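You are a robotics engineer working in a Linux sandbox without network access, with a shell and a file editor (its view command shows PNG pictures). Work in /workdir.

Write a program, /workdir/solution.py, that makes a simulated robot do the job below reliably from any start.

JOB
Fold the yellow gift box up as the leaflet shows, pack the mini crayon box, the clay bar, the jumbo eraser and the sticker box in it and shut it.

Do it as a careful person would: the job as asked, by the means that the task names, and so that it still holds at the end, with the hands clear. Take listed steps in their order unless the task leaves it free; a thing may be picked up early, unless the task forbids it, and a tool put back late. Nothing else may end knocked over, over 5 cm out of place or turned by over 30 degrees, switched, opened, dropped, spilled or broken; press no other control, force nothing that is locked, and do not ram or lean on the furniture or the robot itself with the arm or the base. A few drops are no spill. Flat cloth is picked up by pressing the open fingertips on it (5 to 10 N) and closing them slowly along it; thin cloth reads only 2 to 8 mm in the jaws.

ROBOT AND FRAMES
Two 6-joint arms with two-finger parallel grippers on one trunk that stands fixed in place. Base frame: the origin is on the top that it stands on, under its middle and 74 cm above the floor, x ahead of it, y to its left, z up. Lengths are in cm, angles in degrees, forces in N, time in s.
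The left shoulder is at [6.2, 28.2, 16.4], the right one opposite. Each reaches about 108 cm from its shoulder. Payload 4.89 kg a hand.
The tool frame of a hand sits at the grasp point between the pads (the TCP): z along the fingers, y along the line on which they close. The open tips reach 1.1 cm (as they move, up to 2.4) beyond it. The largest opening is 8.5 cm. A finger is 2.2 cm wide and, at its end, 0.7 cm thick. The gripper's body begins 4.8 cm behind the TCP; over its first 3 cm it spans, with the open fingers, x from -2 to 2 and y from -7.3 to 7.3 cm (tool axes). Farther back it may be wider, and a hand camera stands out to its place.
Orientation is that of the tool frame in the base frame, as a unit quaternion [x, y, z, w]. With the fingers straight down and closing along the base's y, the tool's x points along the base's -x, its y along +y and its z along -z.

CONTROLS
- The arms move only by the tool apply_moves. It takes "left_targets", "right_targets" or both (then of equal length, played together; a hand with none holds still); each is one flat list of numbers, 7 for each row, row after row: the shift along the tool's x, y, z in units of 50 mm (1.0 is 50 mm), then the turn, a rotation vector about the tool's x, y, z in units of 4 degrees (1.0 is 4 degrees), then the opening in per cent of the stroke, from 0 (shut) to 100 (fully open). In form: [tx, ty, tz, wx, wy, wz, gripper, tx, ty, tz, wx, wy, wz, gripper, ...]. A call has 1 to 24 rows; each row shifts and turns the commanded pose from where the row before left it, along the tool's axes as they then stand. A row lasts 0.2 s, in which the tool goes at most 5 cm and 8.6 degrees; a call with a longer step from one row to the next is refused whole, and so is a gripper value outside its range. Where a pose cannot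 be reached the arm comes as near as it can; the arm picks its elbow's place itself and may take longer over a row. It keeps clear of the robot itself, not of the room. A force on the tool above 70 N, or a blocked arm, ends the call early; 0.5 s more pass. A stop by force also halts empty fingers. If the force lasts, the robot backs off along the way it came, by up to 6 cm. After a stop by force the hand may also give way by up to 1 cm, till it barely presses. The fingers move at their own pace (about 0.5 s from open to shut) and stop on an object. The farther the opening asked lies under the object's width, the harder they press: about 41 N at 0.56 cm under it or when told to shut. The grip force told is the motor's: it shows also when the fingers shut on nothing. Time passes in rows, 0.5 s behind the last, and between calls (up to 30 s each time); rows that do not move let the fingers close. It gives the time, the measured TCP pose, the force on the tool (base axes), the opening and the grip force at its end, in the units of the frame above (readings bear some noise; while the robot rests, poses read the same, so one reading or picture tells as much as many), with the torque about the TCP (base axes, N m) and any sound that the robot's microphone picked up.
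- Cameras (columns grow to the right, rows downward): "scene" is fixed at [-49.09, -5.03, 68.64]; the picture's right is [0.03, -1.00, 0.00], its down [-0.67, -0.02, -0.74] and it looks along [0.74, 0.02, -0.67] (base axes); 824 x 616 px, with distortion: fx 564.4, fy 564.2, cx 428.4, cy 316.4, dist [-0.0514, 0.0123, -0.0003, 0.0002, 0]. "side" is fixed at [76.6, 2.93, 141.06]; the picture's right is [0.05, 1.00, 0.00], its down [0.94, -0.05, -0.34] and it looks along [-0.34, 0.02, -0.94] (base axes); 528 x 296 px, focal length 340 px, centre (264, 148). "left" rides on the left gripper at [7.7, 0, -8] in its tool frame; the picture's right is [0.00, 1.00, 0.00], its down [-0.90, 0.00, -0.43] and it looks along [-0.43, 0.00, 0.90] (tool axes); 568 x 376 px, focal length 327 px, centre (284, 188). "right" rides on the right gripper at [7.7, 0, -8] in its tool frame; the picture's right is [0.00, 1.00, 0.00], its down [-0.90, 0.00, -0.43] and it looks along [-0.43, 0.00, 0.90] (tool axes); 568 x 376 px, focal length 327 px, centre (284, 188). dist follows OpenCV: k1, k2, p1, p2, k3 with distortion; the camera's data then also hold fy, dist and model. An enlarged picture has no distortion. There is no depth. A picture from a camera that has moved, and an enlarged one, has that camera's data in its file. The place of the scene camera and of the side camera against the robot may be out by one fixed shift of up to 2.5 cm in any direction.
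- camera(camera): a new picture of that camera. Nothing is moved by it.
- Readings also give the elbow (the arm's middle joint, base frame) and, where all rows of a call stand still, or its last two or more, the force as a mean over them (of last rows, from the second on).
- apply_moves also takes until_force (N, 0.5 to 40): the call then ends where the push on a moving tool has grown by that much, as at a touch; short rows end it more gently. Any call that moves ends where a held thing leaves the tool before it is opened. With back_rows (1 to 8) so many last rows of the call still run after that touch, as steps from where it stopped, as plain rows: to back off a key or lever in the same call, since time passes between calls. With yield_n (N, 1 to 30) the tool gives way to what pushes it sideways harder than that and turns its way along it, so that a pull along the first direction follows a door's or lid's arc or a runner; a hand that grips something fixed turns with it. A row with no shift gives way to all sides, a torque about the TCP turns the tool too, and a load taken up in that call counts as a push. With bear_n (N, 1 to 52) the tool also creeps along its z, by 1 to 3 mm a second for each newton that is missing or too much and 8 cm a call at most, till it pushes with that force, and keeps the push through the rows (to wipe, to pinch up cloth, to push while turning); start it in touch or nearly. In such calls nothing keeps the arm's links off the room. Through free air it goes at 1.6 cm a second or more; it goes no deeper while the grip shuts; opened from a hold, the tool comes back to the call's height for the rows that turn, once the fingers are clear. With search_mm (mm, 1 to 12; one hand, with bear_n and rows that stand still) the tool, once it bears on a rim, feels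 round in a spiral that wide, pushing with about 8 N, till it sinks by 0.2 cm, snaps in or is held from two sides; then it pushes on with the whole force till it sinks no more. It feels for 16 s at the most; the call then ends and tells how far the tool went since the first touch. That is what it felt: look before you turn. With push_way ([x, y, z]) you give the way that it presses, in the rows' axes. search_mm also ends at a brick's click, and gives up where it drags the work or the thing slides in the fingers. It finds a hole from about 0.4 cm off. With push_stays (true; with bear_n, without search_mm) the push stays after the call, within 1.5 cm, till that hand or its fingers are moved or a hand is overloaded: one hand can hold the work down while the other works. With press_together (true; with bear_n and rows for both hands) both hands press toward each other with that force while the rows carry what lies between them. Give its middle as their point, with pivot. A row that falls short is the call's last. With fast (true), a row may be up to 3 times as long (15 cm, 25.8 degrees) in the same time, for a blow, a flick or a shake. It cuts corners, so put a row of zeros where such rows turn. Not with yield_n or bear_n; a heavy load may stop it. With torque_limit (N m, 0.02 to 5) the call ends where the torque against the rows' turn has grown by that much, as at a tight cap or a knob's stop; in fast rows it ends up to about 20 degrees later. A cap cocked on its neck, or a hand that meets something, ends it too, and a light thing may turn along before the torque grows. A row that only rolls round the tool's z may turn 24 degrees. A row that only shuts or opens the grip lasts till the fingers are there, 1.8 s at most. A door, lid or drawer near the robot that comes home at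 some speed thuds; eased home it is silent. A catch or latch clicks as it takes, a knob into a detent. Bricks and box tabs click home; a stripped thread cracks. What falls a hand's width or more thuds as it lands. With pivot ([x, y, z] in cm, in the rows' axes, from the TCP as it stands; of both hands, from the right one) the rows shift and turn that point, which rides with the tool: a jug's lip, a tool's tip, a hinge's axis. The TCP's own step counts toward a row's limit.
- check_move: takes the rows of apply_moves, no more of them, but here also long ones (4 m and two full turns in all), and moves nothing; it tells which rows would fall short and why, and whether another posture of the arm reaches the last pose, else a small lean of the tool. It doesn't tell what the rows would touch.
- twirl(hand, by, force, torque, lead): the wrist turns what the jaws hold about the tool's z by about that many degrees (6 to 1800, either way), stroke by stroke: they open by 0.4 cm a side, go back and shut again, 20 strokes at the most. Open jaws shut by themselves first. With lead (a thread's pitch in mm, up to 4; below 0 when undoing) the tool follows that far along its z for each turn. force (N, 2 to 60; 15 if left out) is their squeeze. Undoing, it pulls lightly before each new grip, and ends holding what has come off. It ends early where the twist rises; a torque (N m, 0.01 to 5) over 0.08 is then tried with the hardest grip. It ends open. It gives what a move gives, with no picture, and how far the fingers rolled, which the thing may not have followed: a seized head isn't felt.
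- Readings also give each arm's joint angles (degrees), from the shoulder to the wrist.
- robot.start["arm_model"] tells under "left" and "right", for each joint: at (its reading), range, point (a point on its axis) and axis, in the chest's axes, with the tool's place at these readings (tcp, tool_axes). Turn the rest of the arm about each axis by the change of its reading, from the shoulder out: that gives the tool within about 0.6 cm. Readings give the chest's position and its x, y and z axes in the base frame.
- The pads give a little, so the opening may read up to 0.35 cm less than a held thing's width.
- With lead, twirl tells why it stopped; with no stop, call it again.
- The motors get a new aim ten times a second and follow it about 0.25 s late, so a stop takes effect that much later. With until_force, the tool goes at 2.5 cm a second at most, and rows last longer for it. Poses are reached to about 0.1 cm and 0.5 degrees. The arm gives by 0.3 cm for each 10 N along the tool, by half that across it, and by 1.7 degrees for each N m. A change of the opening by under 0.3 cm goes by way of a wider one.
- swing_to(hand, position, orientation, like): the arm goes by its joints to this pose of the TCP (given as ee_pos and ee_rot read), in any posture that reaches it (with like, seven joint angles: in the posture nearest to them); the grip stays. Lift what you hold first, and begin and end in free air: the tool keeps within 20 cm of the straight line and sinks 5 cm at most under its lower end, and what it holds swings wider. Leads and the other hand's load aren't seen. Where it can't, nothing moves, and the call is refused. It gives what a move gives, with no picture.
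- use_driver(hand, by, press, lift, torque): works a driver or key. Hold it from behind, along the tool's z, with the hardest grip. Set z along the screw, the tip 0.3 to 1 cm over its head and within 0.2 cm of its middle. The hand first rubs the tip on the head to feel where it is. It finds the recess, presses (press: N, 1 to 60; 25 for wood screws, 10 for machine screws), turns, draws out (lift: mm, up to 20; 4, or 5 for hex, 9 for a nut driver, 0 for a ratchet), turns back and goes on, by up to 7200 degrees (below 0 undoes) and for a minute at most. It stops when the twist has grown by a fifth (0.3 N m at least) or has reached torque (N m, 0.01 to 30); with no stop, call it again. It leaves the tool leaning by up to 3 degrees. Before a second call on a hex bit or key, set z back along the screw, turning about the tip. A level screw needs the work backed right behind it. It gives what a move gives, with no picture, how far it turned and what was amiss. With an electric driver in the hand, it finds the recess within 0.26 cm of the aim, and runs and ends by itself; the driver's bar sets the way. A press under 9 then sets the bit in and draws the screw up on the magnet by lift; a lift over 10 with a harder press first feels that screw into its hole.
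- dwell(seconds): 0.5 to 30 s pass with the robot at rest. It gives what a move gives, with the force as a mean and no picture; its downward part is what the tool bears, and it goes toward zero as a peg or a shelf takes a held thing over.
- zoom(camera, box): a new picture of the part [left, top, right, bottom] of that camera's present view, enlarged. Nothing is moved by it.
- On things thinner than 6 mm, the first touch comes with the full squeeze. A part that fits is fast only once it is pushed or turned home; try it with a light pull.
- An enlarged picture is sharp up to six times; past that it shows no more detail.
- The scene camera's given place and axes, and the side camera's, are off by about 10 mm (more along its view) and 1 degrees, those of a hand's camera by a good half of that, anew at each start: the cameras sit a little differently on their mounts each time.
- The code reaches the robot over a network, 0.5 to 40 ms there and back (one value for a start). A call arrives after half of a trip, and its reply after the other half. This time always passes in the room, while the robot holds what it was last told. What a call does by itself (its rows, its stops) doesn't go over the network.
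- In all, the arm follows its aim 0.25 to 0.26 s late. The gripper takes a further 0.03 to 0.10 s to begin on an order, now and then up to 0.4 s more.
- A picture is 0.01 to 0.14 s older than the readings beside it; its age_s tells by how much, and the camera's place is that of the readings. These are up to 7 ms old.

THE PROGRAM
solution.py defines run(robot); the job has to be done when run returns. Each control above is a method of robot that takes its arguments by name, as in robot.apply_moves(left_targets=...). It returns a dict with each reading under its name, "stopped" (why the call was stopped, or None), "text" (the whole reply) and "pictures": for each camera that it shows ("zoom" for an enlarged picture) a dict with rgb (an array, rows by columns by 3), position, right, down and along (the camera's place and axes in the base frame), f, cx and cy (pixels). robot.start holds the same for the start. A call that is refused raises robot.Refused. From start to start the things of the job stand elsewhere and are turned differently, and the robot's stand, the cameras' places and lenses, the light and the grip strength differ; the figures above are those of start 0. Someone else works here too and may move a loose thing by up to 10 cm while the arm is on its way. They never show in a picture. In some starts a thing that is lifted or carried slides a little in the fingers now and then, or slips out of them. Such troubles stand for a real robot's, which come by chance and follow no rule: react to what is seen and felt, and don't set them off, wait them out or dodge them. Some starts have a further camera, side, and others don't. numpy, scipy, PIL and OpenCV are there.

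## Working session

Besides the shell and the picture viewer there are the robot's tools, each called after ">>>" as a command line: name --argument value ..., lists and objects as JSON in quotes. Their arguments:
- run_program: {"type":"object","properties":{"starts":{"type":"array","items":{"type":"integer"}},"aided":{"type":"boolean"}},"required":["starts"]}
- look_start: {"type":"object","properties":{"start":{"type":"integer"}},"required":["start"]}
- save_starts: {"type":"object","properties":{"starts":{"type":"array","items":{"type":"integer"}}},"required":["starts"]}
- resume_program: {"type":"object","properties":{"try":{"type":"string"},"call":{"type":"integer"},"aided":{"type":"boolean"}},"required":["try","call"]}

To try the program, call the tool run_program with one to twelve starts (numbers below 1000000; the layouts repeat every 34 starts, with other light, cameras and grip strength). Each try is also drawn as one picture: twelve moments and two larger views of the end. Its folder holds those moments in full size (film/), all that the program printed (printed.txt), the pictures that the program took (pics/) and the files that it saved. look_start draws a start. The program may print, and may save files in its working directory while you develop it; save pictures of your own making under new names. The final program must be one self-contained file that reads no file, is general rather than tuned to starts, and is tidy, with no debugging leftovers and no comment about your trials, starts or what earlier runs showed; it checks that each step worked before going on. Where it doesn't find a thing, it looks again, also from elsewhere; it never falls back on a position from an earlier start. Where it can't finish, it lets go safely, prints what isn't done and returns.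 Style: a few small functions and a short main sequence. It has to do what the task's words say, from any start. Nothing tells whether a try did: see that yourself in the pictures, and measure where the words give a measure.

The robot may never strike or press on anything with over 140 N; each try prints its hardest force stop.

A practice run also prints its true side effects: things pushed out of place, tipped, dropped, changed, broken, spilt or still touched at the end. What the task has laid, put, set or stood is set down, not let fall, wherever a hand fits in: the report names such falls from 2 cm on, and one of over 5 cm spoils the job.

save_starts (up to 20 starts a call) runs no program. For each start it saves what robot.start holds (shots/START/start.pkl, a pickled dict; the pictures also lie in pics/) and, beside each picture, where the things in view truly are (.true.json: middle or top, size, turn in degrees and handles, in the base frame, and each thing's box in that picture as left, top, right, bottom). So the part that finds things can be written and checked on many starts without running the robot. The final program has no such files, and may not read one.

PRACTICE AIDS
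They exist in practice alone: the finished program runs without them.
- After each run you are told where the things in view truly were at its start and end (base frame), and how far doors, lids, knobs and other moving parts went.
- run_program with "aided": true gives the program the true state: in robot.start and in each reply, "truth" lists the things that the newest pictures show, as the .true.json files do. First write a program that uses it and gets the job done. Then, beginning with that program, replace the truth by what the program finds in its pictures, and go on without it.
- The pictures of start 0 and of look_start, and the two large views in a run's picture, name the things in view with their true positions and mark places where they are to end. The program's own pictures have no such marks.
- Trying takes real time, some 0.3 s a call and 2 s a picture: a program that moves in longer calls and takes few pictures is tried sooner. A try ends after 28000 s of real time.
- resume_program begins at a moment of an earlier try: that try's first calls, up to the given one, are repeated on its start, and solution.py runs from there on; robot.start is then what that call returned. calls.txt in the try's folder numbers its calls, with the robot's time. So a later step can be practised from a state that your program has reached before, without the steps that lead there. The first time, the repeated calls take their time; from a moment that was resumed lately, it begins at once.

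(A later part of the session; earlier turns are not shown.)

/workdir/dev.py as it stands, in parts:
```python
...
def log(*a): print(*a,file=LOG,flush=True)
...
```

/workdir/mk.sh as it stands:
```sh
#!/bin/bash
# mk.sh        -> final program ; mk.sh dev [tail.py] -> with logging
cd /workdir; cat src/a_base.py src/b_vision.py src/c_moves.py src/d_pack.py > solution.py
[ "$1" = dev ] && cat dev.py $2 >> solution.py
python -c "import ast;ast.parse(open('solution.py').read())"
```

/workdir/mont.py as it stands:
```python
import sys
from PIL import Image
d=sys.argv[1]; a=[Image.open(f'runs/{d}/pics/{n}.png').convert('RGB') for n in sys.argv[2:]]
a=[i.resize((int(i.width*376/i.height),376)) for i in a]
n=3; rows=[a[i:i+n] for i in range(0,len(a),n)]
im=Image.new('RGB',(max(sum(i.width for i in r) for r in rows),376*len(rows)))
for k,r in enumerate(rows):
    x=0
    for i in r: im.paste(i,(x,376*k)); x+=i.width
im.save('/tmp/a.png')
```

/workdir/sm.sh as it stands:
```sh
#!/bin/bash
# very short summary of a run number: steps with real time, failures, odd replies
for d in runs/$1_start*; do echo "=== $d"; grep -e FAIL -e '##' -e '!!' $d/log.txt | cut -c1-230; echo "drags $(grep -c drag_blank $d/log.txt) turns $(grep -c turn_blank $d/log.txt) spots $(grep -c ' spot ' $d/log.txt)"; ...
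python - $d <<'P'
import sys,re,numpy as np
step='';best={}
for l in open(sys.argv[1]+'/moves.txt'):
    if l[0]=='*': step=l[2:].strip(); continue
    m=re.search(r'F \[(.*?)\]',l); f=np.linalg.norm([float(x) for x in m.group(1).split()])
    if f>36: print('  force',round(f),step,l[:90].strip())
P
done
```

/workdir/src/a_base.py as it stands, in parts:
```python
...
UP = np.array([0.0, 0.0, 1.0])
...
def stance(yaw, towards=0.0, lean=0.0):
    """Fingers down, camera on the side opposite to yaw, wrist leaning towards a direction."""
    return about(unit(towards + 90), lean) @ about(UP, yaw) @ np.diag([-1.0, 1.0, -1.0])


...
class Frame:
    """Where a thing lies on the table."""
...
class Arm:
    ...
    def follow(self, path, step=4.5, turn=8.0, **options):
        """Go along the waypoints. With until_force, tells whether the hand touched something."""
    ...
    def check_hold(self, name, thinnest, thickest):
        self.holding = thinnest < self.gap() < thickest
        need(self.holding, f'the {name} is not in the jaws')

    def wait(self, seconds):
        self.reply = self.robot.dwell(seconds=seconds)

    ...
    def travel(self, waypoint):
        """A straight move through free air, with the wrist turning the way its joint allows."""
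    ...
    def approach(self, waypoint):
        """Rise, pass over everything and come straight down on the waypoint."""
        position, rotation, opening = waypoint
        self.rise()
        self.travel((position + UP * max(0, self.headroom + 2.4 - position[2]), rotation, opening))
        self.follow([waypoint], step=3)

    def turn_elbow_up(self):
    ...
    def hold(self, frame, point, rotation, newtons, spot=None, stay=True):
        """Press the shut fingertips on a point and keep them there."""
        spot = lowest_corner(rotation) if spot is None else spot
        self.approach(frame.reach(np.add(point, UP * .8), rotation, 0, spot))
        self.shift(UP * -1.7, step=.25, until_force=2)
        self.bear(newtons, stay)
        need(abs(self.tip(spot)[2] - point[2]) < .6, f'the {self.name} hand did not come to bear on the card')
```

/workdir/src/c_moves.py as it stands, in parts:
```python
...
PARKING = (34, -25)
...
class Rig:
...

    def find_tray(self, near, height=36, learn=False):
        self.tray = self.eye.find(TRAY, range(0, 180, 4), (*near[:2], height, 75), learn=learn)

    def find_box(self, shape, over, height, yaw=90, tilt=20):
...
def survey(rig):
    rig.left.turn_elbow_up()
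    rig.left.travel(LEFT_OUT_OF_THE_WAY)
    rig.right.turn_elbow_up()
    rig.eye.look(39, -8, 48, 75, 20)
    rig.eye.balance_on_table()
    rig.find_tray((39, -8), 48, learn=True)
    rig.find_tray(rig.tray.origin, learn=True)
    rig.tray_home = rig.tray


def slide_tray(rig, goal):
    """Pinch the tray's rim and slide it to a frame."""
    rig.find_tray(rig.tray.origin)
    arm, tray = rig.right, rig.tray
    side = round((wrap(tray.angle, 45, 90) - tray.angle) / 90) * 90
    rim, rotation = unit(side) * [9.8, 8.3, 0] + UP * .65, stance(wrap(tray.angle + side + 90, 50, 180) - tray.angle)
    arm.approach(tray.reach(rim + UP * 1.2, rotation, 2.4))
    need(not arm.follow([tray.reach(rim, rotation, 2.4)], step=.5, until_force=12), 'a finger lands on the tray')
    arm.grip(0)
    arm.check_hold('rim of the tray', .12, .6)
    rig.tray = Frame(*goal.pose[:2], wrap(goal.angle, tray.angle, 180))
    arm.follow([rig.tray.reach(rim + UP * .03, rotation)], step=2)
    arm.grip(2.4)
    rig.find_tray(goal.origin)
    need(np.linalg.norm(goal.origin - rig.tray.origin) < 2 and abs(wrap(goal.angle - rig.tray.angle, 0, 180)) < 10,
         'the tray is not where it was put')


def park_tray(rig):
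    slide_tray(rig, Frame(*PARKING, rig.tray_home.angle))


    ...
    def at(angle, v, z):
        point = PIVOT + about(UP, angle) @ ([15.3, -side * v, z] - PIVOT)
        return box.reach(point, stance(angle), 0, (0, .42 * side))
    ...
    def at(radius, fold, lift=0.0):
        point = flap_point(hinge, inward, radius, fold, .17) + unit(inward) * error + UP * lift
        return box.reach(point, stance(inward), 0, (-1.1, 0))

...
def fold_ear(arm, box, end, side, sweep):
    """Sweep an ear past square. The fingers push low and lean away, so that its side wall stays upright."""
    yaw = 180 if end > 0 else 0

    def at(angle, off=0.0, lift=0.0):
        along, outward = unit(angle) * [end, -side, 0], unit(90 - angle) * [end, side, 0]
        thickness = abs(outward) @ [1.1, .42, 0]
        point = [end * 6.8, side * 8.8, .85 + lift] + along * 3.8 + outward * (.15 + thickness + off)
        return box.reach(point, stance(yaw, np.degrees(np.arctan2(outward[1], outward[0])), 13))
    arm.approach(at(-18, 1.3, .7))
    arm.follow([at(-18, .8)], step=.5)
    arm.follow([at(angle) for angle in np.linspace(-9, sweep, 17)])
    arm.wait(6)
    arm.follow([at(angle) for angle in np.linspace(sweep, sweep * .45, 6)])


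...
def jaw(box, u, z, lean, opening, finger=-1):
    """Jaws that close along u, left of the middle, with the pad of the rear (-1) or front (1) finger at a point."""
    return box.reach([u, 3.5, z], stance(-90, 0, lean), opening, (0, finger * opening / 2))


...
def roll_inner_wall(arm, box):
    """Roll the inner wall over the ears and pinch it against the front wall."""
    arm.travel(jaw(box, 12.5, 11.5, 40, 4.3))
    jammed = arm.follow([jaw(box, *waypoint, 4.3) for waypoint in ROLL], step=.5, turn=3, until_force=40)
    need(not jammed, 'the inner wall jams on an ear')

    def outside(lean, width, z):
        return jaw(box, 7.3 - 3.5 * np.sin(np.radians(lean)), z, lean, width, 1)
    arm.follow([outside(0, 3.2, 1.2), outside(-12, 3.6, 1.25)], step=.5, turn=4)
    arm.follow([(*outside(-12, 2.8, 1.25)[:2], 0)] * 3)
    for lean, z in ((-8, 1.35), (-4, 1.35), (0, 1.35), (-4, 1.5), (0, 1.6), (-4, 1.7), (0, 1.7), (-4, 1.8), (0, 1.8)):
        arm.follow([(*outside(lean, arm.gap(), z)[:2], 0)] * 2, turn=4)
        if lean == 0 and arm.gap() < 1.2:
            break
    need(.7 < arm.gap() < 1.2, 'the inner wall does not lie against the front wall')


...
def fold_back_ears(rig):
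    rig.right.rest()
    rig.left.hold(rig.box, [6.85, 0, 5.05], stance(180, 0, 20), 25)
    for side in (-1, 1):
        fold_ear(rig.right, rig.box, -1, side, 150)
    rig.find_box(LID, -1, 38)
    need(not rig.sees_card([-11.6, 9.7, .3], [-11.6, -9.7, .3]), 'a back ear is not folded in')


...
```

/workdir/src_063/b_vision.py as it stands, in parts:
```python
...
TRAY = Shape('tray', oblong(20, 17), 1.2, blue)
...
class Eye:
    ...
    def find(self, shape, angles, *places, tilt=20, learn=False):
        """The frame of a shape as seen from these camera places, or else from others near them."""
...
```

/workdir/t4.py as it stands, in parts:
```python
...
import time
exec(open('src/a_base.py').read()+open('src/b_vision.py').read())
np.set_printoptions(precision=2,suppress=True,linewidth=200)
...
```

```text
truly, parts that move: yellow gift box left front ear turns from 90 (shut) to 0 (open) degrees: -0 at the start, -54.2 to 140.8 on the way, 89.6 at the end; yellow gift box left side turns from 90 (shut) to 0 (open) degrees: 0 at the start, 0 to 153.4 on the way, 90.3 at the end; yellow gift box left back ear turns from 90 (shut) to 0 (open) degrees: 0 at the start, -54.2 to 153.2 on the way, 89.4 at the end; yellow gift box left lid wing turns from 90 (shut) to 0 (open) degrees: 0 at the start, 0 to 156.7 on the way, 91.4 at the end; yellow gift box lid turns from 90 (shut) to 0 (open) degrees: 0 at the start, -0.4 to 93.1 on the way, 93.1 at the end; yellow gift box lid flap turns from 90 (shut) to 0 (open) degrees: 0 at the start, -0.1 to 102.9 on the way, 86.5 at the end; yellow gift box back wall turns from 90 (shut) to 0 (open) degrees: -0 at the start, -1.6 to 87.4 on the way, 87.4 at the end; yellow gift box right lid wing turns from 90 (shut) to 0 (open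) degrees: 0 at the start, 0 to 157.5 on the way, 91.9 at the end
The box is folded, packed and shut.

start 107: the program ran to its end; ended at 49 s after 58 calls; force stops 0; side effects: none; picture: runs/064_start107/film.png
truly, at the start (base frame, cm): yellow gift box middle [13.1, 13.1, 0.2], turned 115.0 degrees; mini crayon box middle [34.2, -0.5, 1.3], turned 4.0 degrees; yellow gift box inside top [12.9, 13.0, 0.3], turned 115.0 degrees; clay bar middle [43.2, 0.2, 1.3], turned 4.0 degrees; jumbo eraser middle [34.8, -8.2, 1.2], turned 4.0 degrees; sticker box middle [43.8, -7.5, 1.3], turned 4.0 degrees
truly, at the end (base frame, cm): yellow gift box middle [13.1, 13.1, 0.2], turned 115.0 degrees; mini crayon box middle [29.2, -1.1, 1.3], turned 4.0 degrees; yellow gift box inside top [12.9, 13.0, 0.3], turned 115.0 degrees; clay bar middle [38.0, -0.5, 1.3], turned 3.0 degrees; jumbo eraser middle [30.3, -8.8, 1.2], turned 4.0 degrees; sticker box middle [38.7, -8.1, 1.3], turned 3.0 degrees; blue goods tray middle [35.0, -4.4, 0.6], turned 4.0 degrees; yellow gift box inner wall middle [26.7, 19.4, 0.2], turned to 0.0 degrees (shut 90.0, open 0.0); yellow gift box wall top middle [24.3, 18.3, 0.2], turned to -0.0 degrees (shut 90.0, open 0.0); yellow gift box front wall middle [21.8, 17.1, 0.2], turned to -0.0 degrees (shut 90.0, open 0.0); yellow gift box right front ear middle [17.3, 27.2, 0.2], turned to -0.0 degrees (shut 90.0, open 0.0); yellow gift box left front ear middle [26.6, 7.1, 0.2], turned to -0.0 degrees (shut 90.0, open 0.0); yellow gift box left side middle [17.7, 3.1, 0.2], turned to 0.0 degrees (shut 90.0, open 0.0); yellow gift box right side middle [8.4, 23.2, 0.2], turned to 0.0 degrees (shut 90.0, open 0.0);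 yellow gift box left back ear middle [9.1, -0.9, 0.2], turned to 0.0 degrees (shut 90.0, open 0.0)
truly, parts that move: yellow gift box left front ear turns from 90 (shut) to 0 (open) degrees: -0 at the start, -0 to -0 on the way, -0 at the end; yellow gift box left side turns from 90 (shut) to 0 (open) degrees: 0 at the start, 0 to 0 on the way, 0 at the end; yellow gift box inner wall turns from 90 (shut) to 0 (open) degrees: 0 at the start, 0 to 0 on the way, 0 at the end; yellow gift box wall top turns from 90 (shut) to 0 (open) degrees: -0 at the start, -0 to -0 on the way, -0 at the end; yellow gift box front wall turns from 90 (shut) to 0 (open) degrees: -0 at the start, -0 to -0 on the way, -0 at the end; yellow gift box left back ear turns from 90 (shut) to 0 (open) degrees: 0 at the start, 0 to 0 on the way, 0 at the end; yellow gift box right front ear turns from 90 (shut) to 0 (open) degrees: -0 at the start, -0 to -0 on the way, -0 at the end; yellow gift box back wall turns from 90 (shut) to 0 (open) degrees: -0 at the start, -0 to -0 on the way, -0 at the end
Trouble: the rim of the tray is not in the jaws.
Trouble: the rim of the tray is not in the jaws.
Trouble: the rim of the tray is not in the jaws.
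Trouble: the rim of the tray is not in the jaws.
Not done: slide the tray aside, lay out the flat box, raise the right side wall, raise the left side wall, fold in the front ears, raise the front wall, lock the inner wall, fold in the back ears, crease the back wall, fold the right flap of the lid, fold the left flap of the lid, fold the tuck, tip the box back, pack the mini crayon box, pack the clay bar, pack the jumbo eraser, pack the sticker box, shut the lid, push the box aside, slide the tray back.

start 110: the program ran to its end; ended at 768 s after 433 calls; force stops 1, the hardest at 70 N; side effects: none; picture: runs/064_start110/film.png
truly, at the start (base frame, cm): yellow gift box middle [13.9, 12.0, 0.2], turned 138.0 degrees; mini crayon box middle [42.8, -0.1, 1.3], turned -88.0 degrees; yellow gift box inside top [13.8, 11.9, 0.3], turned 138.0 degrees; clay bar middle [43.1, -9.1, 1.3], turned -88.0 degrees; jumbo eraser middle [35.1, -0.4, 1.2], turned -88.0 degrees; sticker box middle [35.4, -9.4, 1.3], turned -88.0 degrees; blue goods tray middle [39.2, -4.7, 0.6], turned -88.0 degrees; yellow gift box left front ear middle [28.6, 11.9, 0.2], turned to -0.0 degrees (shut 90.0, open 0.0); yellow gift box inner wall middle [23.8, 23.2, 0.2], turned to 0.0 degrees (shut 90.0, open 0.0); yellow gift box wall top middle [22.0, 21.2, 0.2], turned to -0.0 degrees (shut 90.0, open 0.0); yellow gift box front wall middle [20.2, 19.1, 0.2], turned to -0.0 degrees (shut 90.0, open 0.0); yellow gift box left side middle [22.1, 4.6, 0.2], turned to 0.0 degrees (shut 90.0, open 0.0)
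truly, at the end (base frame, cm): yellow gift box middle [18.4, 12.0, 0.2], turned 60.0 degrees; mini crayon box middle [17.5, 15.6, 1.2], turned 60.0 degrees; yellow gift box inside top [18.3, 12.1, 0.3], turned 60.0 degrees; clay bar middle [13.9, 10.7, 1.2], turned 60.0 degrees; jumbo eraser middle [22.7, 13.2, 1.1], turned 59.0 degrees; sticker box middle [19.3, 8.4, 1.2], turned 59.0 degrees; blue goods tray middle [39.3, -4.6, 0.6], turned -89.0 degrees; yellow gift box right side middle [22.8, 19.5, 2.6], turned to 89.6 degrees (shut 90.0, open 0.0); yellow gift box right front ear middle [27.3, 13.5, 2.6], turned to 89.6 degrees (shut 90.0, open 0.0); yellow gift box right lid wing middle [22.2, 19.3, 3.1], turned to 91.2 degrees (shut 90.0, open 0.0); yellow gift box wall top middle [24.4, 8.6, 4.9], turned to 93.3 degrees (shut 90.0, open 0.0); yellow gift box front wall middle [24.6, 8.4, 2.6], turned to 89.4 degrees (shut 90.0, open 0.0); yellow gift box lid flap middle [23.6, 9.0, 2.9], turned to 86.5 degrees (shut 90.0, open 0.0); yellow gift box inner wall middle [24.0, 8.8, 2.6], turned to 85.9 degrees (shut 90.0, open 0.0); yellow gift box right back ear middle [15.5, 20.6, 2.6], turned to 89.4 degrees (shut 90.0, open 0.0); yellow gift box left front ear middle [21.5, 3.6, 2.6], turned to 89.6 degrees (shut 90.0, open 0.0)
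truly, parts that move: yellow gift box left front ear turns from 90 (shut) to 0 (open) degrees: -0 at the start, -44 to 140.5 on the way, 89.6 at the end; yellow gift box inner wall turns from 90 (shut) to 0 (open) degrees: 0 at the start, -2.9 to 111.7 on the way, 85.9 at the end; yellow gift box wall top turns from 90 (shut) to 0 (open) degrees: -0 at the start, -1.2 to 97.3 on the way, 93.3 at the end; yellow gift box front wall turns from 90 (shut) to 0 (open) degrees: -0 at the start, -0.3 to 90.5 on the way, 89.4 at the end; yellow gift box left side turns from 90 (shut) to 0 (open) degrees: 0 at the start, 0 to 150.6 on the way, 90.1 at the end; yellow gift box left back ear turns from 90 (shut) to 0 (open) degrees: 0 at the start, -44 to 154.2 on the way, 89.4 at the end; yellow gift box left lid wing turns from 90 (shut) to 0 (open) degrees: 0 at the start, 0 to 159.9 on the way, 93.6 at the end; yellow gift box back wall turns from 90 (shut) to 0 (open) degrees: -0 at the start, -1.2 to 87.4 on the way, 87.4 at the end
Trouble: the left hand was stopped (stopped in row 3 (left hand): the force on the tool passed its limit at 70 N (the readings are from after the stop); the commanded pose is now the measured one).
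The box is folded, packed and shut.
```

```bash
cd /workdir; cp -r src src_064; ./sm.sh 064 | grep -v -e 'heard: click' -e '^ find\|^ sees' | cut -c1-200; for s in 104 108 135 114 121 28 102 103 105 106 110; do echo -n "$s: "; awk '/^\* raise the right side/,/^\* lock/' runs/064_start$s/log.txt | grep -e ' find' | sed 's/.*\] *-\?[0-9.]* //' | sed -n '2p;4p' | tr '\n' '|'; grep -A10 'lock the inner' runs/064_start$s/moves.txt | grep ' l ' | sed -n 3p | cut -c35-75; done
```

```text
=== runs/064_start102
drags 3 turns 1 spots 8
=== runs/064_start103
drags 3 turns 0 spots 8
=== runs/064_start104
drags 3 turns 1 spots 8
=== runs/064_start105
drags 2 turns 0 spots 8
=== runs/064_start106
drags 3 turns 1 spots 8
=== runs/064_start107
FAIL ['park_tray:496', 'slide_tray:486', 'check_hold:158', 'need:27'] Trouble('the rim of the tray is not in the jaws')
## fail [13.1, 13.1, 0.2] 25.0 0 
  !! 21 t17 ['stopped in row 3 (right hand): the held thing left the tool; the commanded pose is now the measured one']
FAIL ['park_tray:496', 'slide_tray:486', 'check_hold:158', 'need:27'] Trouble('the rim of the tray is not in the jaws')
## fail [13.1, 13.1, 0.2] 25.0 0 
  !! 33 t27 ['stopped in row 2 (right hand): the held thing left the tool; the commanded pose is now the measured one']
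FAIL ['park_tray:496', 'slide_tray:486', 'check_hold:158', 'need:27'] Trouble('the rim of the tray is not in the jaws')
## fail [13.1, 13.1, 0.2] 25.0 0 
FAIL ['park_tray:496', 'slide_tray:486', 'check_hold:158', 'need:27'] Trouble('the rim of the tray is not in the jaws')
## fail [13.1, 13.1, 0.2] 25.0 0 
drags 0 turns 0 spots 0
=== runs/064_start108
drags 3 turns 1 spots 8
=== runs/064_start110
  !! 96 t155 ['stopped in row 3 (left hand): the force on the tool passed its limit at 70 N (the readings are from after the stop); the commanded pose is now the measured one']
FAIL ['fold_side:611', 'raise_flap:594', 'come_beside_edge:580', 'follow:145', 'need:27'] Trouble('the left hand was stopped (stopped in row 3 (left hand): the force on the tool passed its limit at 70
## fail [29.8, 6.8, 0.2] 26.0 0 Lbe=-20 Lfe=-20 Ls=88
drags 2 turns 1 spots 8
=== runs/064_start114
FAIL ['fold_back_ears:717', 'hold:218', 'need:27'] Trouble('the left hand did not come to bear on the card')
## fail [29.6, 5.6, 0.2] 24.0 0 F=89 I=86 Lbe=-14 Lfe=90 Ls=90 Rbe=-13 Rfe=90 Rs=90 T=94
drags 2 turns 1 spots 8
=== runs/064_start121
drags 2 turns 1 spots 8
=== runs/064_start135
FAIL ['fold_back_ears:717', 'hold:218', 'need:27'] Trouble('the left hand did not come to bear on the card')
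## fail [30.4, 6.5, 0.2] 26.0 0 F=89 I=84 Lbe=-28 Lfe=90 Ls=90 Rbe=-31 Rs=90 T=95
drags 3 turns 0 spots 8
=== runs/064_start28
drags 3 turns 1 spots 8
104: Lbe=-27 Lfe=-27 Ls=90 Rbe=-28 Rfe=-28 Rs=90 |F=49 I=3 Lbe=-27 Ls=85 Rbe=-28 Rfe=83 Rs=86 T=40 | F [-1.7 -0.1  4. ] gap 4.36 
108: Lbe=-22 Ls=89 Rbe=-27 Rfe=-27 Rs=90 |F=49 I=3 Lbe=-22 Ls=84 Rbe=-27 Rfe=83 Rs=85 T=40 | F [-1.1 -0.4  4.1] gap 4.37 
135: Lbe=-28 Lfe=-28 Ls=90 Rbe=-32 Rfe=-32 Rs=91 |F=50 I=3 Lbe=-28 Ls=85 Rbe=-31 Rfe=84 Rs=86 T=41 | F [-2.1  0.5  3.4] gap 4.39 
114: Lbe=-14 Ls=87 Rbe=-13 Rfe=-13 Rs=86 |F=49 I=4 Lbe=-14 Ls=83 Rbe=-13 Rfe=81 Rs=82 T=40 | F [-1.8 -1.2  3.7] gap 4.39 
121: Lbe=-25 Ls=89 Rbe=-31 Rfe=-31 Rs=91 |F=50 I=32 Lbe=-25 Ls=83 Rbe=-31 Rfe=84 Rs=86 T=9 | F [-5.9  0.5 18.2] gap 4.43 
28: Lbe=-12 Lfe=-12 Ls=86 Rbe=-33 Rfe=-33 Rs=91 |F=48 I=4 Lbe=-12 Ls=82 Rbe=-32 Rfe=83 Rs=85 T=39 | F [-2.1 -0.3  3.5] gap 4.42 
102: Lbe=-18 Ls=88 Rbe=-20 Rfe=-20 Rs=88 |F=50 I=27 Lbe=-18 Ls=84 Rbe=-19 Rfe=83 Rs=83 T=14 | F [-4.1 -1.3 12.4] gap 4.44 
103: Lbe=-28 Ls=90 Rbe=-26 Rfe=-26 Rs=90 |F=50 I=30 Lbe=-28 Ls=84 Rbe=-26 Rfe=83 Rs=85 T=8 | F [-4.6 -2.3 14. ] gap 4.47 
105: Lbe=-24 Ls=89 Rbe=-22 Rfe=-22 Rs=88 |F=50 I=28 Lbe=-24 Ls=84 Rbe=-22 Rfe=85 Rs=85 T=12 | F [-2.5  0.2  7.9] gap 4.46 
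106: Lbe=-28 Lfe=-28 Ls=90 Rbe=-23 Rfe=-23 Rs=89 |F=50 I=3 Lbe=-27 Ls=84 Rbe=-22 Rfe=84 Rs=85 T=39 | F [-1.8 -0.3  3.3] gap 4.36 
110: Lbe=-20 Lfe=-20 Ls=88 |Lbe=-20 Ls=86 Rbe=-11 Rfe=80 Rs=83 | F [-2.  -0.4  3.5] gap 4.38 
```

```bash
cd /workdir && cat runs/064_start107/log.txt | cut -c1-200 | head -20; head -16 runs/064_start107/moves.txt | cut -c1-150; grep -A12 'fold in the back ears' runs/064_start135/moves.txt | cut -c1-120 | head -14; grep -B8 'limit at 70' runs/064_start110/moves.txt | cut -c1-120
```

```text
* find the tray @ 0 0s
 find 7 tray [37.67 -4.61  5.04] err [-1.39 -0.69] 1.0  [-0.   -0.06  0.63  0.03 -0.06 -0.01  0.29]
 find 10 tray [37.82 -4.54  5.25] err [-1.24 -0.63] 1.3  [-0.   -0.06  0.64  0.02 -0.06 -0.01  0.29]
* slide the tray aside @ 10 9s
 find 13 tray [37.85 -4.52  5.16] err [-1.21 -0.62] 1.2  
FAIL ['park_tray:496', 'slide_tray:486', 'check_hold:158', 'need:27'] Trouble('the rim of the tray is not in the jaws')
## fail [13.1, 13.1, 0.2] 25.0 0 
  !! 21 t17 ['stopped in row 3 (right hand): the held thing left the tool; the commanded pose is now the measured one']
* slide the tray aside @ 21 22s
 find 25 tray [36.78 -4.81  5.12] err [-1.18 -0.6 ] 1.1  
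FAIL ['park_tray:496', 'slide_tray:486', 'check_hold:158', 'need:27'] Trouble('the rim of the tray is not in the jaws')
## fail [13.1, 13.1, 0.2] 25.0 0 
  !! 33 t27 ['stopped in row 2 (right hand): the held thing left the tool; the commanded pose is now the measured one']
* slide the tray aside @ 34 35s
 find 37 tray [35.86 -4.98  4.98] err [-1.19 -0.58] 1.0  
FAIL ['park_tray:496', 'slide_tray:486', 'check_hold:158', 'need:27'] Trouble('the rim of the tray is not in the jaws')
## fail [13.1, 13.1, 0.2] 25.0 0 
* slide the tray aside @ 45 46s
 find 48 tray [34.88 -4.99  5.08] err [-1.27 -0.58] 1.1  
FAIL ['park_tray:496', 'slide_tray:486', 'check_hold:158', 'need:27'] Trouble('the rim of the tray is not in the jaws')
* find the tray
1 t1 l 2 tip [58.21 31.98 31.75] F [-0.3  0.8 -0.7] gap 0.0 
2 t4 r 12 tip [39.72 -4.77 35.62] F [0.1 0.6 0.5] gap 0.03 
5 t6 r 1 tip [40.04 -4.34 35.56] F [-0.8 -0.5 -0.5] gap 0.03 
8 t8 r 3 tip [38.95 -1.08 23.53] F [0.3 0.9 0.7] gap 0.03 
* slide the tray aside
11 t10 r 1 tip [38.79 -0.91 23.6 ] F [-0.2  0.3  0.4] gap 0.03 
14 t13 r 4 tip [47.37 -3.68  8.86] F [ 0.8 -0.5  1.3] gap 2.38 
15 t14 r 3 tip [47.41 -3.49  2.  ] F [0.  0.4 0.1] gap 2.38 
16 t15 r 3 tip [47.71 -3.55  1.1 ] F [0.9 3.7 9.7] gap 2.48 
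17 t16 r 2 tip [47.77 -3.69  1.15] F [ 1.2  0.9 11.7] gap 0.0 
21 t17 r 3 tip [47.76 -3.67  4.03] F [-0.3  0.   0.1] gap 0.0 stopped in row 3 (right hand): the held thing left the tool; the commanded pose is now t
* slide the tray aside
22 t18 r 2 tip [47.61 -3.94  8.8 ] F [0.5 0.1 0.3] gap 0.0 
23 t20 r 4 tip [38.93 -0.45 23.77] F [-1.  -0.2  0.2] gap 0.0 
26 t22 r 4 tip [46.5  -4.47  8.73] F [ 0.1  0.2 -0.2] gap 2.4 
* fold in the back ears
190 t334 r 8 tip [ -1.59 -26.56  17.45] F [-0.2 -0.  -0.2] gap 0.0 
191 t337 l 13 tip [6.02 0.13 8.78] F [ 0.8 -0.4  0.5] gap 0.0 
192 t338 l 1 tip [5.74 0.09 6.26] F [ 0.1 -0.3  0.3] gap 0.0 
193 t339 l 7 tip [5.66 0.03 5.48] F [-0.  -0.1  1. ] gap 0.0 stopped in row 4 (left hand): the force on the tool changed
194 t340 l 4 tip [ 5.7  -0.03  4.23] F [-0.4  0.1 -0.6] gap 0.0 
198 t342 l 3 tip [ 5.68 -0.13 13.82] F [ 0.2 -1.   0. ] gap 0.0 
199 t345 l 13 tip [21.52 16.12 17.42] F [0.1 0.  0.7] gap 0.0 
200 t347 r 8 tip [-8.18  3.75 25.59] F [ 0.5 -0.4  0.1] gap 0.0 
* fold in the back ears
203 t350 r 8 tip [ -1.79 -26.17  17.35] F [ 0.1  0.4 -0.6] gap 0.0 
204 t354 l 13 tip [5.72 0.02 9.02] F [ 0.1 -0.  -0.4] gap 0.0 
205 t354 l 1 tip [5.72 0.03 6.27] F [-0.1 -0.7 -0.1] gap 0.0 
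206 t356 l 7 tip [ 5.79 -0.02  5.46] F [-0.2  0.2  0.5] gap 0.0 stopped in row 5 (left hand): the force on the tool chan
88 t143 r 8 tip [ -1.82 -26.51  17.66] F [-0.4 -0.1  0.7] gap 0.0 
89 t145 r 6 tip [ 0.13 -2.12  9.24] F [-0.7  1.2 -0.2] gap 0.0 
90 t146 r 3 tip [ 0.05 -1.36  1.23] F [ 0.1 -0.8 -0.1] gap 0.0 
91 t148 r 7 tip [-0.01 -1.26  0.44] F [ 0.8 -0.5  0.6] gap 0.0 stopped in row 5 (right hand): the force on the tool chan
92 t149 r 4 tip [ 0.03 -1.27  0.31] F [-6.5 -2.2 23.8] gap 0.0 
93 t151 l 6 tip [-0.29 15.92  8.83] F [ 0.1 -0.7 -0.3] gap 0.0 
94 t152 l 3 tip [-0.56 15.48  1.47] F [-0.8  0.2 -0.1] gap 0.0 
95 t154 l 6 tip [-0.67 15.32 -0.01] F [-0.7  1.2  3.8] gap 0.0 
96 t155 l 3 tip [-0.64 15.03  0.02] F [-0.8  1.8  3.8] gap 0.0 stopped in row 3 (left hand): the force on the tool passe
```

```bash
cd /workdir && ls runs/064_start107/pics | grep png | head -8 | tr '\n' ' '; head -1 runs/064_start107/states.txt; sed -n 2p runs/064_start107/states.txt; python mont.py 064_start107 $(ls runs/064_start107/pics | grep 'right.png' | sed -n 2,4p | sed 's/.png//')
```

```text
000_left.png 000_right.png 000_scene.png 000_side.png 005_right.png 008_right.png 011_right.png 015_right.png {"box": null, "tray": null, "home": null, "error": [0.0, 0.0, 0.0, 0.0, 0.0, 0.0, 0.0], "bal": [1.0, 1.0, 1.0], "room": 9.0, "heard": "", "step": "find the tray", "call": 0}
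{"box": null, "tray": [37.82, -4.54, 5.25], "home": [37.82, -4.54, 5.25], "error": [-0.0047, -0.0627, 0.6415, 0.0178, -0.0588, -0.0056, 0.0029], "bal": [1.051, 1.0, 0.977], "room": 9.0, "heard": "", "step": "slide the tray aside", "call": 10}
```

View /tmp/a.png

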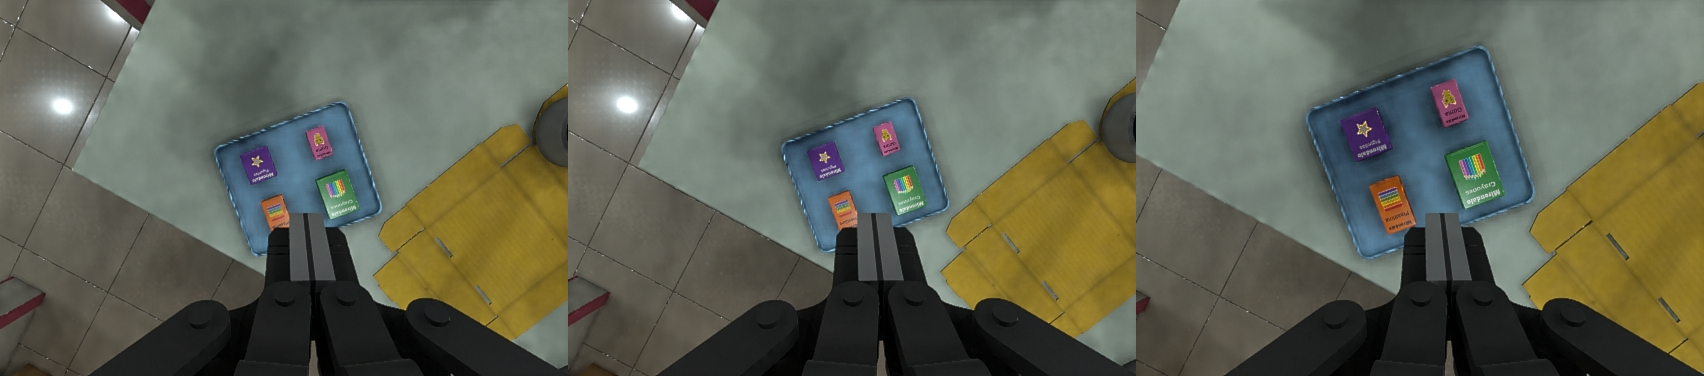

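```bash
cd /workdir && cat > t_settle.py <<'P'
def trial(rig):
    a=rig.left; r=a.robot
    a.travel((np.array([35,25,14.]),stance(-60),0)); a.wait(1)
    for extra in (0,1,2,3):
      for way in ([0,0,-8],[0,0,8],[10,-10,0],[-10,10,0]):
        rows=[x for row,_ in a.rows([(a.aim[0]+way,*a.aim[1:])],3 if way[2] else 4.5,8) for x in row]
        rep=r.apply_moves(left_targets=[float(x) for x in rows]+[0.]*7*extra); p=[np.array(rep['left_ee_pos'])]
        for k in range(2): p.append(np.array(r.dwell(seconds=.5)['left_ee_pos']))
        goal=a.aim[0]+way; a.aim=(goal,*a.aim[1:])
        log(extra,way,p[0]-p[2],p[1]-p[2],'static',p[2]-goal)
P
./mk.sh dev t_settle.py
```

```text
(no output)
```

>>> run_program --starts '[110]' --aided true

```text
start 110: the program ran to its end; ended at 60 s after 50 calls; force stops 0; side effects: none; picture: runs/065_start110/film.png
truly, at the start (base frame, cm): yellow gift box middle [13.9, 12.0, 0.2], turned 138.0 degrees; mini crayon box middle [42.8, -0.1, 1.3], turned -88.0 degrees; yellow gift box inside top [13.8, 11.9, 0.3], turned 138.0 degrees; clay bar middle [43.1, -9.1, 1.3], turned -88.0 degrees; jumbo eraser middle [35.1, -0.4, 1.2], turned -88.0 degrees; sticker box middle [35.4, -9.4, 1.3], turned -88.0 degrees; blue goods tray middle [39.2, -4.7, 0.6], turned -88.0 degrees; yellow gift box left front ear middle [28.6, 11.9, 0.2], turned to -0.0 degrees (shut 90.0, open 0.0); yellow gift box inner wall middle [23.8, 23.2, 0.2], turned to 0.0 degrees (shut 90.0, open 0.0); yellow gift box wall top middle [22.0, 21.2, 0.2], turned to -0.0 degrees (shut 90.0, open 0.0); yellow gift box front wall middle [20.2, 19.1, 0.2], turned to -0.0 degrees (shut 90.0, open 0.0); yellow gift box left side middle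 [22.1, 4.6, 0.2], turned to 0.0 degrees (shut 90.0, open 0.0)
truly, at the end (base frame, cm): yellow gift box middle [13.9, 12.0, 0.2], turned 138.0 degrees; mini crayon box middle [42.8, -0.1, 1.3], turned -88.0 degrees; yellow gift box inside top [13.8, 11.9, 0.3], turned 138.0 degrees; clay bar middle [43.1, -9.1, 1.3], turned -88.0 degrees; jumbo eraser middle [35.1, -0.4, 1.2], turned -88.0 degrees; sticker box middle [35.4, -9.4, 1.3], turned -88.0 degrees; yellow gift box inner wall middle [23.8, 23.2, 0.2], turned to 0.0 degrees (shut 90.0, open 0.0); yellow gift box wall top middle [22.0, 21.2, 0.2], turned to -0.0 degrees (shut 90.0, open 0.0); yellow gift box left front ear middle [28.6, 11.9, 0.2], turned to -0.0 degrees (shut 90.0, open 0.0); yellow gift box front wall middle [20.2, 19.1, 0.2], turned to -0.0 degrees (shut 90.0, open 0.0); yellow gift box right front ear middle [12.1, 26.6, 0.2], turned to -0.0 degrees (shut 90.0, open 0.0); yellow gift box left side middle [22.1, 4.6, 0.2], turned to 0.0 degrees (shut 90.0, open 0.0); blue goods tray middle [39.2, -4.7, 0.6], turned -88.0 degrees; yellow gift box right side middle [5.6, 19.3, 0.2], turned to 0.0 degrees (shut 90.0, open 0.0); yellow gift box left back ear middle [15.8, -2.5, 0.2], turned to 0.0 degrees (shut 90.0, open 0.0); yellow gift box back wall middle [7.5, 4.8, 0.2], turned to -0.0 degrees (shut 90.0, open 0.0)
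truly, parts that move: yellow gift box left front ear turns from 90 (shut) to 0 (open) degrees: -0 at the start, -0 to -0 on the way, -0 at the end; yellow gift box inner wall turns from 90 (shut) to 0 (open) degrees: 0 at the start, 0 to 0 on the way, 0 at the end; yellow gift box wall top turns from 90 (shut) to 0 (open) degrees: -0 at the start, -0 to -0 on the way, -0 at the end; yellow gift box front wall turns from 90 (shut) to 0 (open) degrees: -0 at the start, -0 to -0 on the way, -0 at the end; yellow gift box left side turns from 90 (shut) to 0 (open) degrees: 0 at the start, 0 to 0 on the way, 0 at the end; yellow gift box right front ear turns from 90 (shut) to 0 (open) degrees: -0 at the start, -0 to -0 on the way, -0 at the end; yellow gift box right side turns from 90 (shut) to 0 (open) degrees: 0 at the start, 0 to 0 on the way, 0 at the end; yellow gift box left back ear turns from 90 (shut) to 0 (open) degrees: 0 at the start, 0 to 0 on the way, 0 at the end
partial trial ended
```

```bash
cd /workdir && cat runs/065_start110/log.txt
```

```text
0 [0, 0, -8] [ 0.01  0.   -0.03] [0. 0. 0.] static [-0.08 -0.02 -0.14]
0 [0, 0, 8] [-0.03  0.02  0.01] [0. 0. 0.] static [ 0.05  0.28 -0.05]
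0 [10, -10, 0] [0.01 0.   0.  ] [0.   0.01 0.01] static [ 0.22  0.12 -0.15]
0 [-10, 10, 0] [-0.04  0.03  0.01] [0. 0. 0.] static [ 0.3  -0.05 -0.15]
1 [0, 0, -8] [ 0.01 -0.01 -0.01] [ 0.   -0.01  0.  ] static [ 0.04  0.1  -0.07]
1 [0, 0, 8] [-0.01  0.    0.01] [ 0.    0.   -0.01] static [ 0.12  0.   -0.16]
1 [10, -10, 0] [ 0.01 -0.01  0.01] [0. 0. 0.] static [ 0.03 -0.25 -0.07]
1 [-10, 10, 0] [-0.02  0.   -0.01] [ 0.    0.   -0.01] static [ 0.31 -0.28 -0.19]
2 [0, 0, -8] [0. 0. 0.] [0. 0. 0.] static [ 0.09  0.17 -0.2 ]
2 [0, 0, 8] [-0.01 -0.01  0.01] [0. 0. 0.] static [-0.04  0.   -0.32]
2 [10, -10, 0] [ 0.   -0.01 -0.01] [0. 0. 0.] static [-0.17  0.22 -0.36]
2 [-10, 10, 0] [0.   0.   0.01] [0. 0. 0.] static [-0.08  0.23 -0.15]
3 [0, 0, -8] [-0.01  0.   -0.01] [0. 0. 0.] static [ 0.03 -0.04 -0.4 ]
3 [0, 0, 8] [0.   0.   0.01] [0. 0. 0.] static [-0.13 -0.03 -0.28]
3 [10, -10, 0] [0. 0. 0.] [0. 0. 0.] static [ 0.14  0.03 -0.33]
3 [-10, 10, 0] [-0.02  0.    0.  ] [0. 0. 0.] static [0.24 0.08 0.01]
```

```bash
cd /workdir && cat > t_settle.py <<'P'
def trial(rig):
    a=rig.left; r=a.robot
    a.travel((np.array([35,25,14.]),stance(-60),0)); a.wait(1)
    def go(way,step):
        rows=[x for row,_ in a.rows([(a.aim[0]+way,*a.aim[1:])],step,8) for x in row]
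        rep=r.apply_moves(left_targets=[float(x) for x in rows]); a.aim=(a.aim[0]+way,*a.aim[1:]); return np.array(rep['left_ee_pos'])-a.aim[0]
    for small in (0,.05,.5,2):
      E=[]
      for k in range(8):
        s=(-1)**k
        E.append([go(np.array([0,0,-8.*s]),3),go(np.array([0,0,-small*s]),1),go(np.array([0,0,-small*s]),1)])
      E=np.array(E); log(small,'std',E.std(0).round(2).tolist(),'mean',E.mean(0).round(2).tolist())
    for length,step in ((8,.5),(3,3),(1,1),(1,.25),(25,4.5)):
      E=np.array([go(np.array([length*(-1.)**k,0,0]),step) for k in range(10)]); log(length,step,'std even',E[::2].std(0),'odd',E[1::2].std(0),'mean',E[::2].mean(0),E[1::2].mean(0))
P
./mk.sh dev t_settle.py
```

```text
(no output)
```

>>> run_program --starts '[110]'

```text
start 110: the program ran to its end; ended at 172 s after 148 calls; force stops 0; side effects: none; picture: runs/066_start110/film.png
truly, at the start (base frame, cm): yellow gift box middle [13.9, 12.0, 0.2], turned 138.0 degrees; mini crayon box middle [42.8, -0.1, 1.3], turned -88.0 degrees; yellow gift box inside top [13.8, 11.9, 0.3], turned 138.0 degrees; clay bar middle [43.1, -9.1, 1.3], turned -88.0 degrees; jumbo eraser middle [35.1, -0.4, 1.2], turned -88.0 degrees; sticker box middle [35.4, -9.4, 1.3], turned -88.0 degrees; blue goods tray middle [39.2, -4.7, 0.6], turned -88.0 degrees; yellow gift box left front ear middle [28.6, 11.9, 0.2], turned to -0.0 degrees (shut 90.0, open 0.0); yellow gift box inner wall middle [23.8, 23.2, 0.2], turned to 0.0 degrees (shut 90.0, open 0.0); yellow gift box wall top middle [22.0, 21.2, 0.2], turned to -0.0 degrees (shut 90.0, open 0.0); yellow gift box front wall middle [20.2, 19.1, 0.2], turned to -0.0 degrees (shut 90.0, open 0.0); yellow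 gift box left side middle [22.1, 4.6, 0.2], turned to 0.0 degrees (shut 90.0, open 0.0)
truly, at the end (base frame, cm): yellow gift box middle [13.9, 12.0, 0.2], turned 138.0 degrees; mini crayon box middle [42.8, -0.1, 1.3], turned -88.0 degrees; yellow gift box inside top [13.8, 11.9, 0.3], turned 138.0 degrees; clay bar middle [43.1, -9.1, 1.3], turned -88.0 degrees; jumbo eraser middle [35.1, -0.4, 1.2], turned -88.0 degrees; sticker box middle [35.4, -9.4, 1.3], turned -88.0 degrees; yellow gift box inner wall middle [23.8, 23.2, 0.2], turned to 0.0 degrees (shut 90.0, open 0.0); yellow gift box wall top middle [22.0, 21.2, 0.2], turned to -0.0 degrees (shut 90.0, open 0.0); yellow gift box left front ear middle [28.6, 11.9, 0.2], turned to -0.0 degrees (shut 90.0, open 0.0); yellow gift box front wall middle [20.2, 19.1, 0.2], turned to -0.0 degrees (shut 90.0, open 0.0); yellow gift box right front ear middle [12.1, 26.6, 0.2], turned to -0.0 degrees (shut 90.0, open 0.0); yellow gift box left side middle [22.1, 4.6, 0.2], turned to 0.0 degrees (shut 90.0, open 0.0); yellow gift box right side middle [5.6, 19.3, 0.2], turned to 0.0 degrees (shut 90.0, open 0.0); blue goods tray middle [39.2, -4.7, 0.6], turned -88.0 degrees; yellow gift box left back ear middle [15.8, -2.5, 0.2], turned to 0.0 degrees (shut 90.0, open 0.0); yellow gift box back wall middle [7.5, 4.8, 0.2], turned to -0.0 degrees (shut 90.0, open 0.0)
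truly, parts that move: yellow gift box left front ear turns from 90 (shut) to 0 (open) degrees: -0 at the start, -0 to -0 on the way, -0 at the end; yellow gift box inner wall turns from 90 (shut) to 0 (open) degrees: 0 at the start, 0 to 0 on the way, 0 at the end; yellow gift box wall top turns from 90 (shut) to 0 (open) degrees: -0 at the start, -0 to -0 on the way, -0 at the end; yellow gift box front wall turns from 90 (shut) to 0 (open) degrees: -0 at the start, -0 to -0 on the way, -0 at the end; yellow gift box left side turns from 90 (shut) to 0 (open) degrees: 0 at the start, 0 to 0 on the way, 0 at the end; yellow gift box right front ear turns from 90 (shut) to 0 (open) degrees: -0 at the start, -0 to -0 on the way, -0 at the end; yellow gift box right side turns from 90 (shut) to 0 (open) degrees: 0 at the start, 0 to 0 on the way, 0 at the end; yellow gift box left back ear turns from 90 (shut) to 0 (open) degrees: 0 at the start, 0 to 0 on the way, 0 at the end
partial trial ended
```

```bash
cd /workdir && cat runs/066_start110/log.txt
```

```text
0 std [[0.06, 0.09, 0.14], [0.07, 0.09, 0.13], [0.07, 0.09, 0.13]] mean [[0.02, -0.09, -0.2], [0.02, -0.08, -0.2], [0.02, -0.08, -0.2]]
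0.05 std [[0.07, 0.06, 0.16], [0.07, 0.06, 0.1], [0.08, 0.07, 0.1]] mean [[0.16, 0.1, -0.13], [0.14, 0.09, -0.15], [0.14, 0.08, -0.17]]
0.5 std [[0.13, 0.14, 0.13], [0.1, 0.11, 0.11], [0.08, 0.06, 0.07]] mean [[0.04, 0.06, -0.22], [0.05, 0.09, -0.19], [0.07, 0.08, -0.2]]
2 std [[0.15, 0.13, 0.09], [0.1, 0.07, 0.08], [0.05, 0.07, 0.04]] mean [[0.12, 0.05, -0.19], [0.05, 0.04, -0.18], [0.09, 0.02, -0.16]]
8 0.5 std even [0.04 0.06 0.06] odd [0.05 0.06 0.04] mean [ 0.11  0.03 -0.13] [ 0.13  0.07 -0.13]
3 3 std even [0.09 0.1  0.11] odd [0.08 0.06 0.14] mean [-0.04  0.01 -0.18] [-0.01 -0.05 -0.22]
1 1 std even [0.1  0.08 0.11] odd [0.06 0.07 0.06] mean [-0.02  0.08 -0.26] [ 0.02  0.08 -0.16]
1 0.25 std even [0.06 0.02 0.07] odd [0.06 0.04 0.04] mean [ 0.07  0.05 -0.14] [ 0.13  0.07 -0.11]
25 4.5 std even [0.21 0.2  0.07] odd [0.21 0.14 0.12] mean [ 0.17 -0.04 -0.15] [ 0.09  0.   -0.19]
```

```bash
cd /workdir && cat > ed.py <<'P'
A,B,C,D='src/a_base.py','src/b_vision.py','src/c_moves.py','src/d_pack.py'
def sub(f,a,b,n=1):
    s=open(f).read(); assert s.count(a)>=1,(f,a); open(f,'w').write(s.replace(a,b) if n==0 else s.replace(a,b,n))
P
python - <<'P'
from ed import *
sub(A,'''        """Rise, pass over everything and come straight down on the waypoint."""''','''        """Rise, pass over everything and come straight down on the waypoint, slowly at the end for accuracy."""''')
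sub(A,"        self.follow([waypoint], step=3)\n","        self.follow([(position + UP * above, rotation, opening) for above in (2, 1.5, 1, .6, .3, 0)], step=3)\n")
sub(C,"""    def find_tray(self, near, height=36, learn=False):
        self.tray = self.eye.find(TRAY, range(0, 180, 4), (*near[:2], height, 75), learn=learn)
""","""    def find_tray(self, near, height=36, yaws=(75,), learn=False):
        self.tray = self.eye.find(TRAY, range(0, 180, 4), *[(*near[:2], height, yaw) for yaw in yaws], learn=learn)
""")
sub(C,"""    rig.find_tray((39, -8), 48, learn=True)
    rig.find_tray(rig.tray.origin, learn=True)
    rig.tray_home = rig.tray
""","""    rig.find_tray((39, -8), 48)
    rig.find_tray(rig.tray.origin, yaws=(-70, 75), learn=True)
""")
sub(C,'''def slide_tray(rig, goal):
    """Pinch the tray's rim and slide it to a frame."""''','''def slide_tray(rig, goal):
    """Pinch the tray's rim and slide it to a frame. Its own place is where it was first taken."""''')
sub(C,"""    arm.check_hold('rim of the tray', .12, .6)
""","""    arm.check_hold('rim of the tray', .12, .6)
    rig.tray_home = rig.tray_home or tray
""")
sub(C,"Frame(*PARKING, rig.tray_home.angle)","Frame(*PARKING, rig.tray.angle)")
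sub(C,"""    arm.approach(at(-18, 1.3, .7))
    arm.follow([at(-18, .8)], step=.5)
    arm.follow([at(angle) for angle in np.linspace(-9, sweep, 17)])""","""    arm.approach(at(-28, 1.3, .7))
    arm.follow([at(-28, .8)], step=.5)
    arm.follow([at(angle) for angle in np.linspace(-20, sweep, 18)])""")
sub(C,"""    arm.travel(jaw(box, 12.5, 11.5, 40, 4.3))
""","""    arm.travel(jaw(box, 12.5, 11.5, 40, 4.3))
    arm.follow([jaw(box, 12.3, 9, 40, 4.3)], step=.5)
""")
sub(C,"rig.left.hold(rig.box, [6.85, 0, 5.05], stance(180, 0, 20), 25)","rig.left.hold(rig.box, [7.25, 0, 5.05], stance(180, 0, 20), 25)")
P
grep -h 'find.* lid' runs/064_start*/log.txt | grep -o 'err \[.*\] *-\?[0-9.]*' | python -c "
import sys,re,numpy as np
E=np.array([[float(x) for x in re.findall(r'-?\d+\.\d*',l)] for l in sys.stdin]); print(len(E),E.mean(0),E.std(0),abs(E).max(0))"; for k in 'flat box' 'box' 'open box' 'shut box' 'tray'; do echo -n "$k "; grep -h "find [0-9]* $k \[" runs/064_start{10[234568],110,114,121,135,28}/log.txt | grep -o 'err \[.*\] *-\?[0-9.]* ' | cut -c1-26| python -c "
import sys,re,numpy as np
np.set_printoptions(precision=2)
E=np.array([[float(x) for x in re.findall(r'-?\d+\.\d*',l)][:3] for l in sys.stdin]); print(len(E),E.mean(0),E.std(0),abs(E).max(0))"; done; grep -h ' sees ' runs/064_start*/log.txt | grep -c HIDDEN; for i in 1 2 3 4 5 6 7 8 9 10 11 12 13; do for d in runs/064_start{10[234568],114,121,135,28}; do grep ' sees ' $d/log.txt | sed -n ${i}p | grep -o '\[.*\]' | tr -s ' ' | tr -d '\n'; done; echo; done | cut -c1-200
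```

```text
57 [-0.09614035 -0.03824561 -0.13508772] [0.05310547 0.09399744 0.45440967] [0.24 0.28 1.1 ]
flat box 59 [-0.18  0.32 -0.12] [0.41 0.27 0.43] [1.1  0.89 1.  ]
box 23 [-0.1  -0.   -0.04] [0.04 0.05 0.39] [0.17 0.12 0.7 ]
open box 55 [-0.02  0.02 -0.02] [0.06 0.07 0.56] [0.14 0.16 0.9 ]
shut box 11 [-0.08  0.01 -0.07] [0.05 0.06 0.5 ] [0.17 0.13 1.  ]
tray 66 [ 0.05 -0.01 -0.01] [0.25 0.29 0.43] [0.6  0.86 1.  ]
11
[-0.14][-0.14][-0.15][-0.15][-0.14][-0.14][-0.14][-0.15][-0.14][-0.15]
[-0.13][-0.14][-0.15][-0.14][-0.15][-0.11][-0.13][-0.15][-0.14][-0.15]
[-0.14 -0.14][-0.14 -0.14][-0.15 -0.14][-0.14 -0.15][-0.11 -0.14][-0.11 -0.14][-0.14 -0.14][-0.15 -0.15][-0.11 -0.14][-0.11 -0.14]
[-0.15 -0.14][-0.14 -0.14][-0.15 -0.15][-0.15 -0.14][-0.15 -0.14][-0.14 -0.14][-0.14 -0.14][-0.15 -0.15][-0.14 -0.14][-0.14 -0.14]
[-0.14][-0.14][-0.15][-0.15][-0.15][-0.14][-0.14][-0.14][-0.14][-0.14]
[-0.14 -0.14][-0.15 -0.14][-0.14 -0.14][-0.15 -0.14][-0.14 -0.15][-0.15 -0.14][-0.13 -0.14][-0.14 -0.15][-0.14 -0.15][-0.14 -0.14]
[0.11][0.11][0.12][0.1][0.11][0.12][0.1][0.1][0.12][0.11]
[-0.15][-0.15][-0.14][-0.15][-0.14][-0.15][-0.14][-0.14][-0.15][-0.15]
[-0.14][-0.14][-0.15][-0.13][-0.15][-0.15][-0.13][-0.14][-0.15][-0.15]
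[-0.14][-0.15][-0.14][-0.14][-0.13][-0.15][-0.13][-0.14][-0.14][-0.14]
[-0.13][-0.15][-0.15][-0.14][-0.15][-0.15][-0.13][-0.14][-0.15][-0.15]
[-0.14][-0.14][-0.15][-0.15][-0.15][-0.14][-0.14][-0.16][-0.15][-0.14]
[-0.16 -0.14 -0.3 -0.14][-0.16 -0.14 -0.3 -0.14][-0.15 -0.14 -0.14 -0.16][-0.16 -0.15 -0.15 -0.14][-0.16 -0.15 -0.3 -0.15][-0.15 -0.14 -0.14 -0.16][-0.16 -0.3 -0.31 -0.14][-0.15 -0.15 -0.15 -0.16][-0.
```

```bash
cd /workdir && ./mk.sh dev
```

```text
(no output)
```

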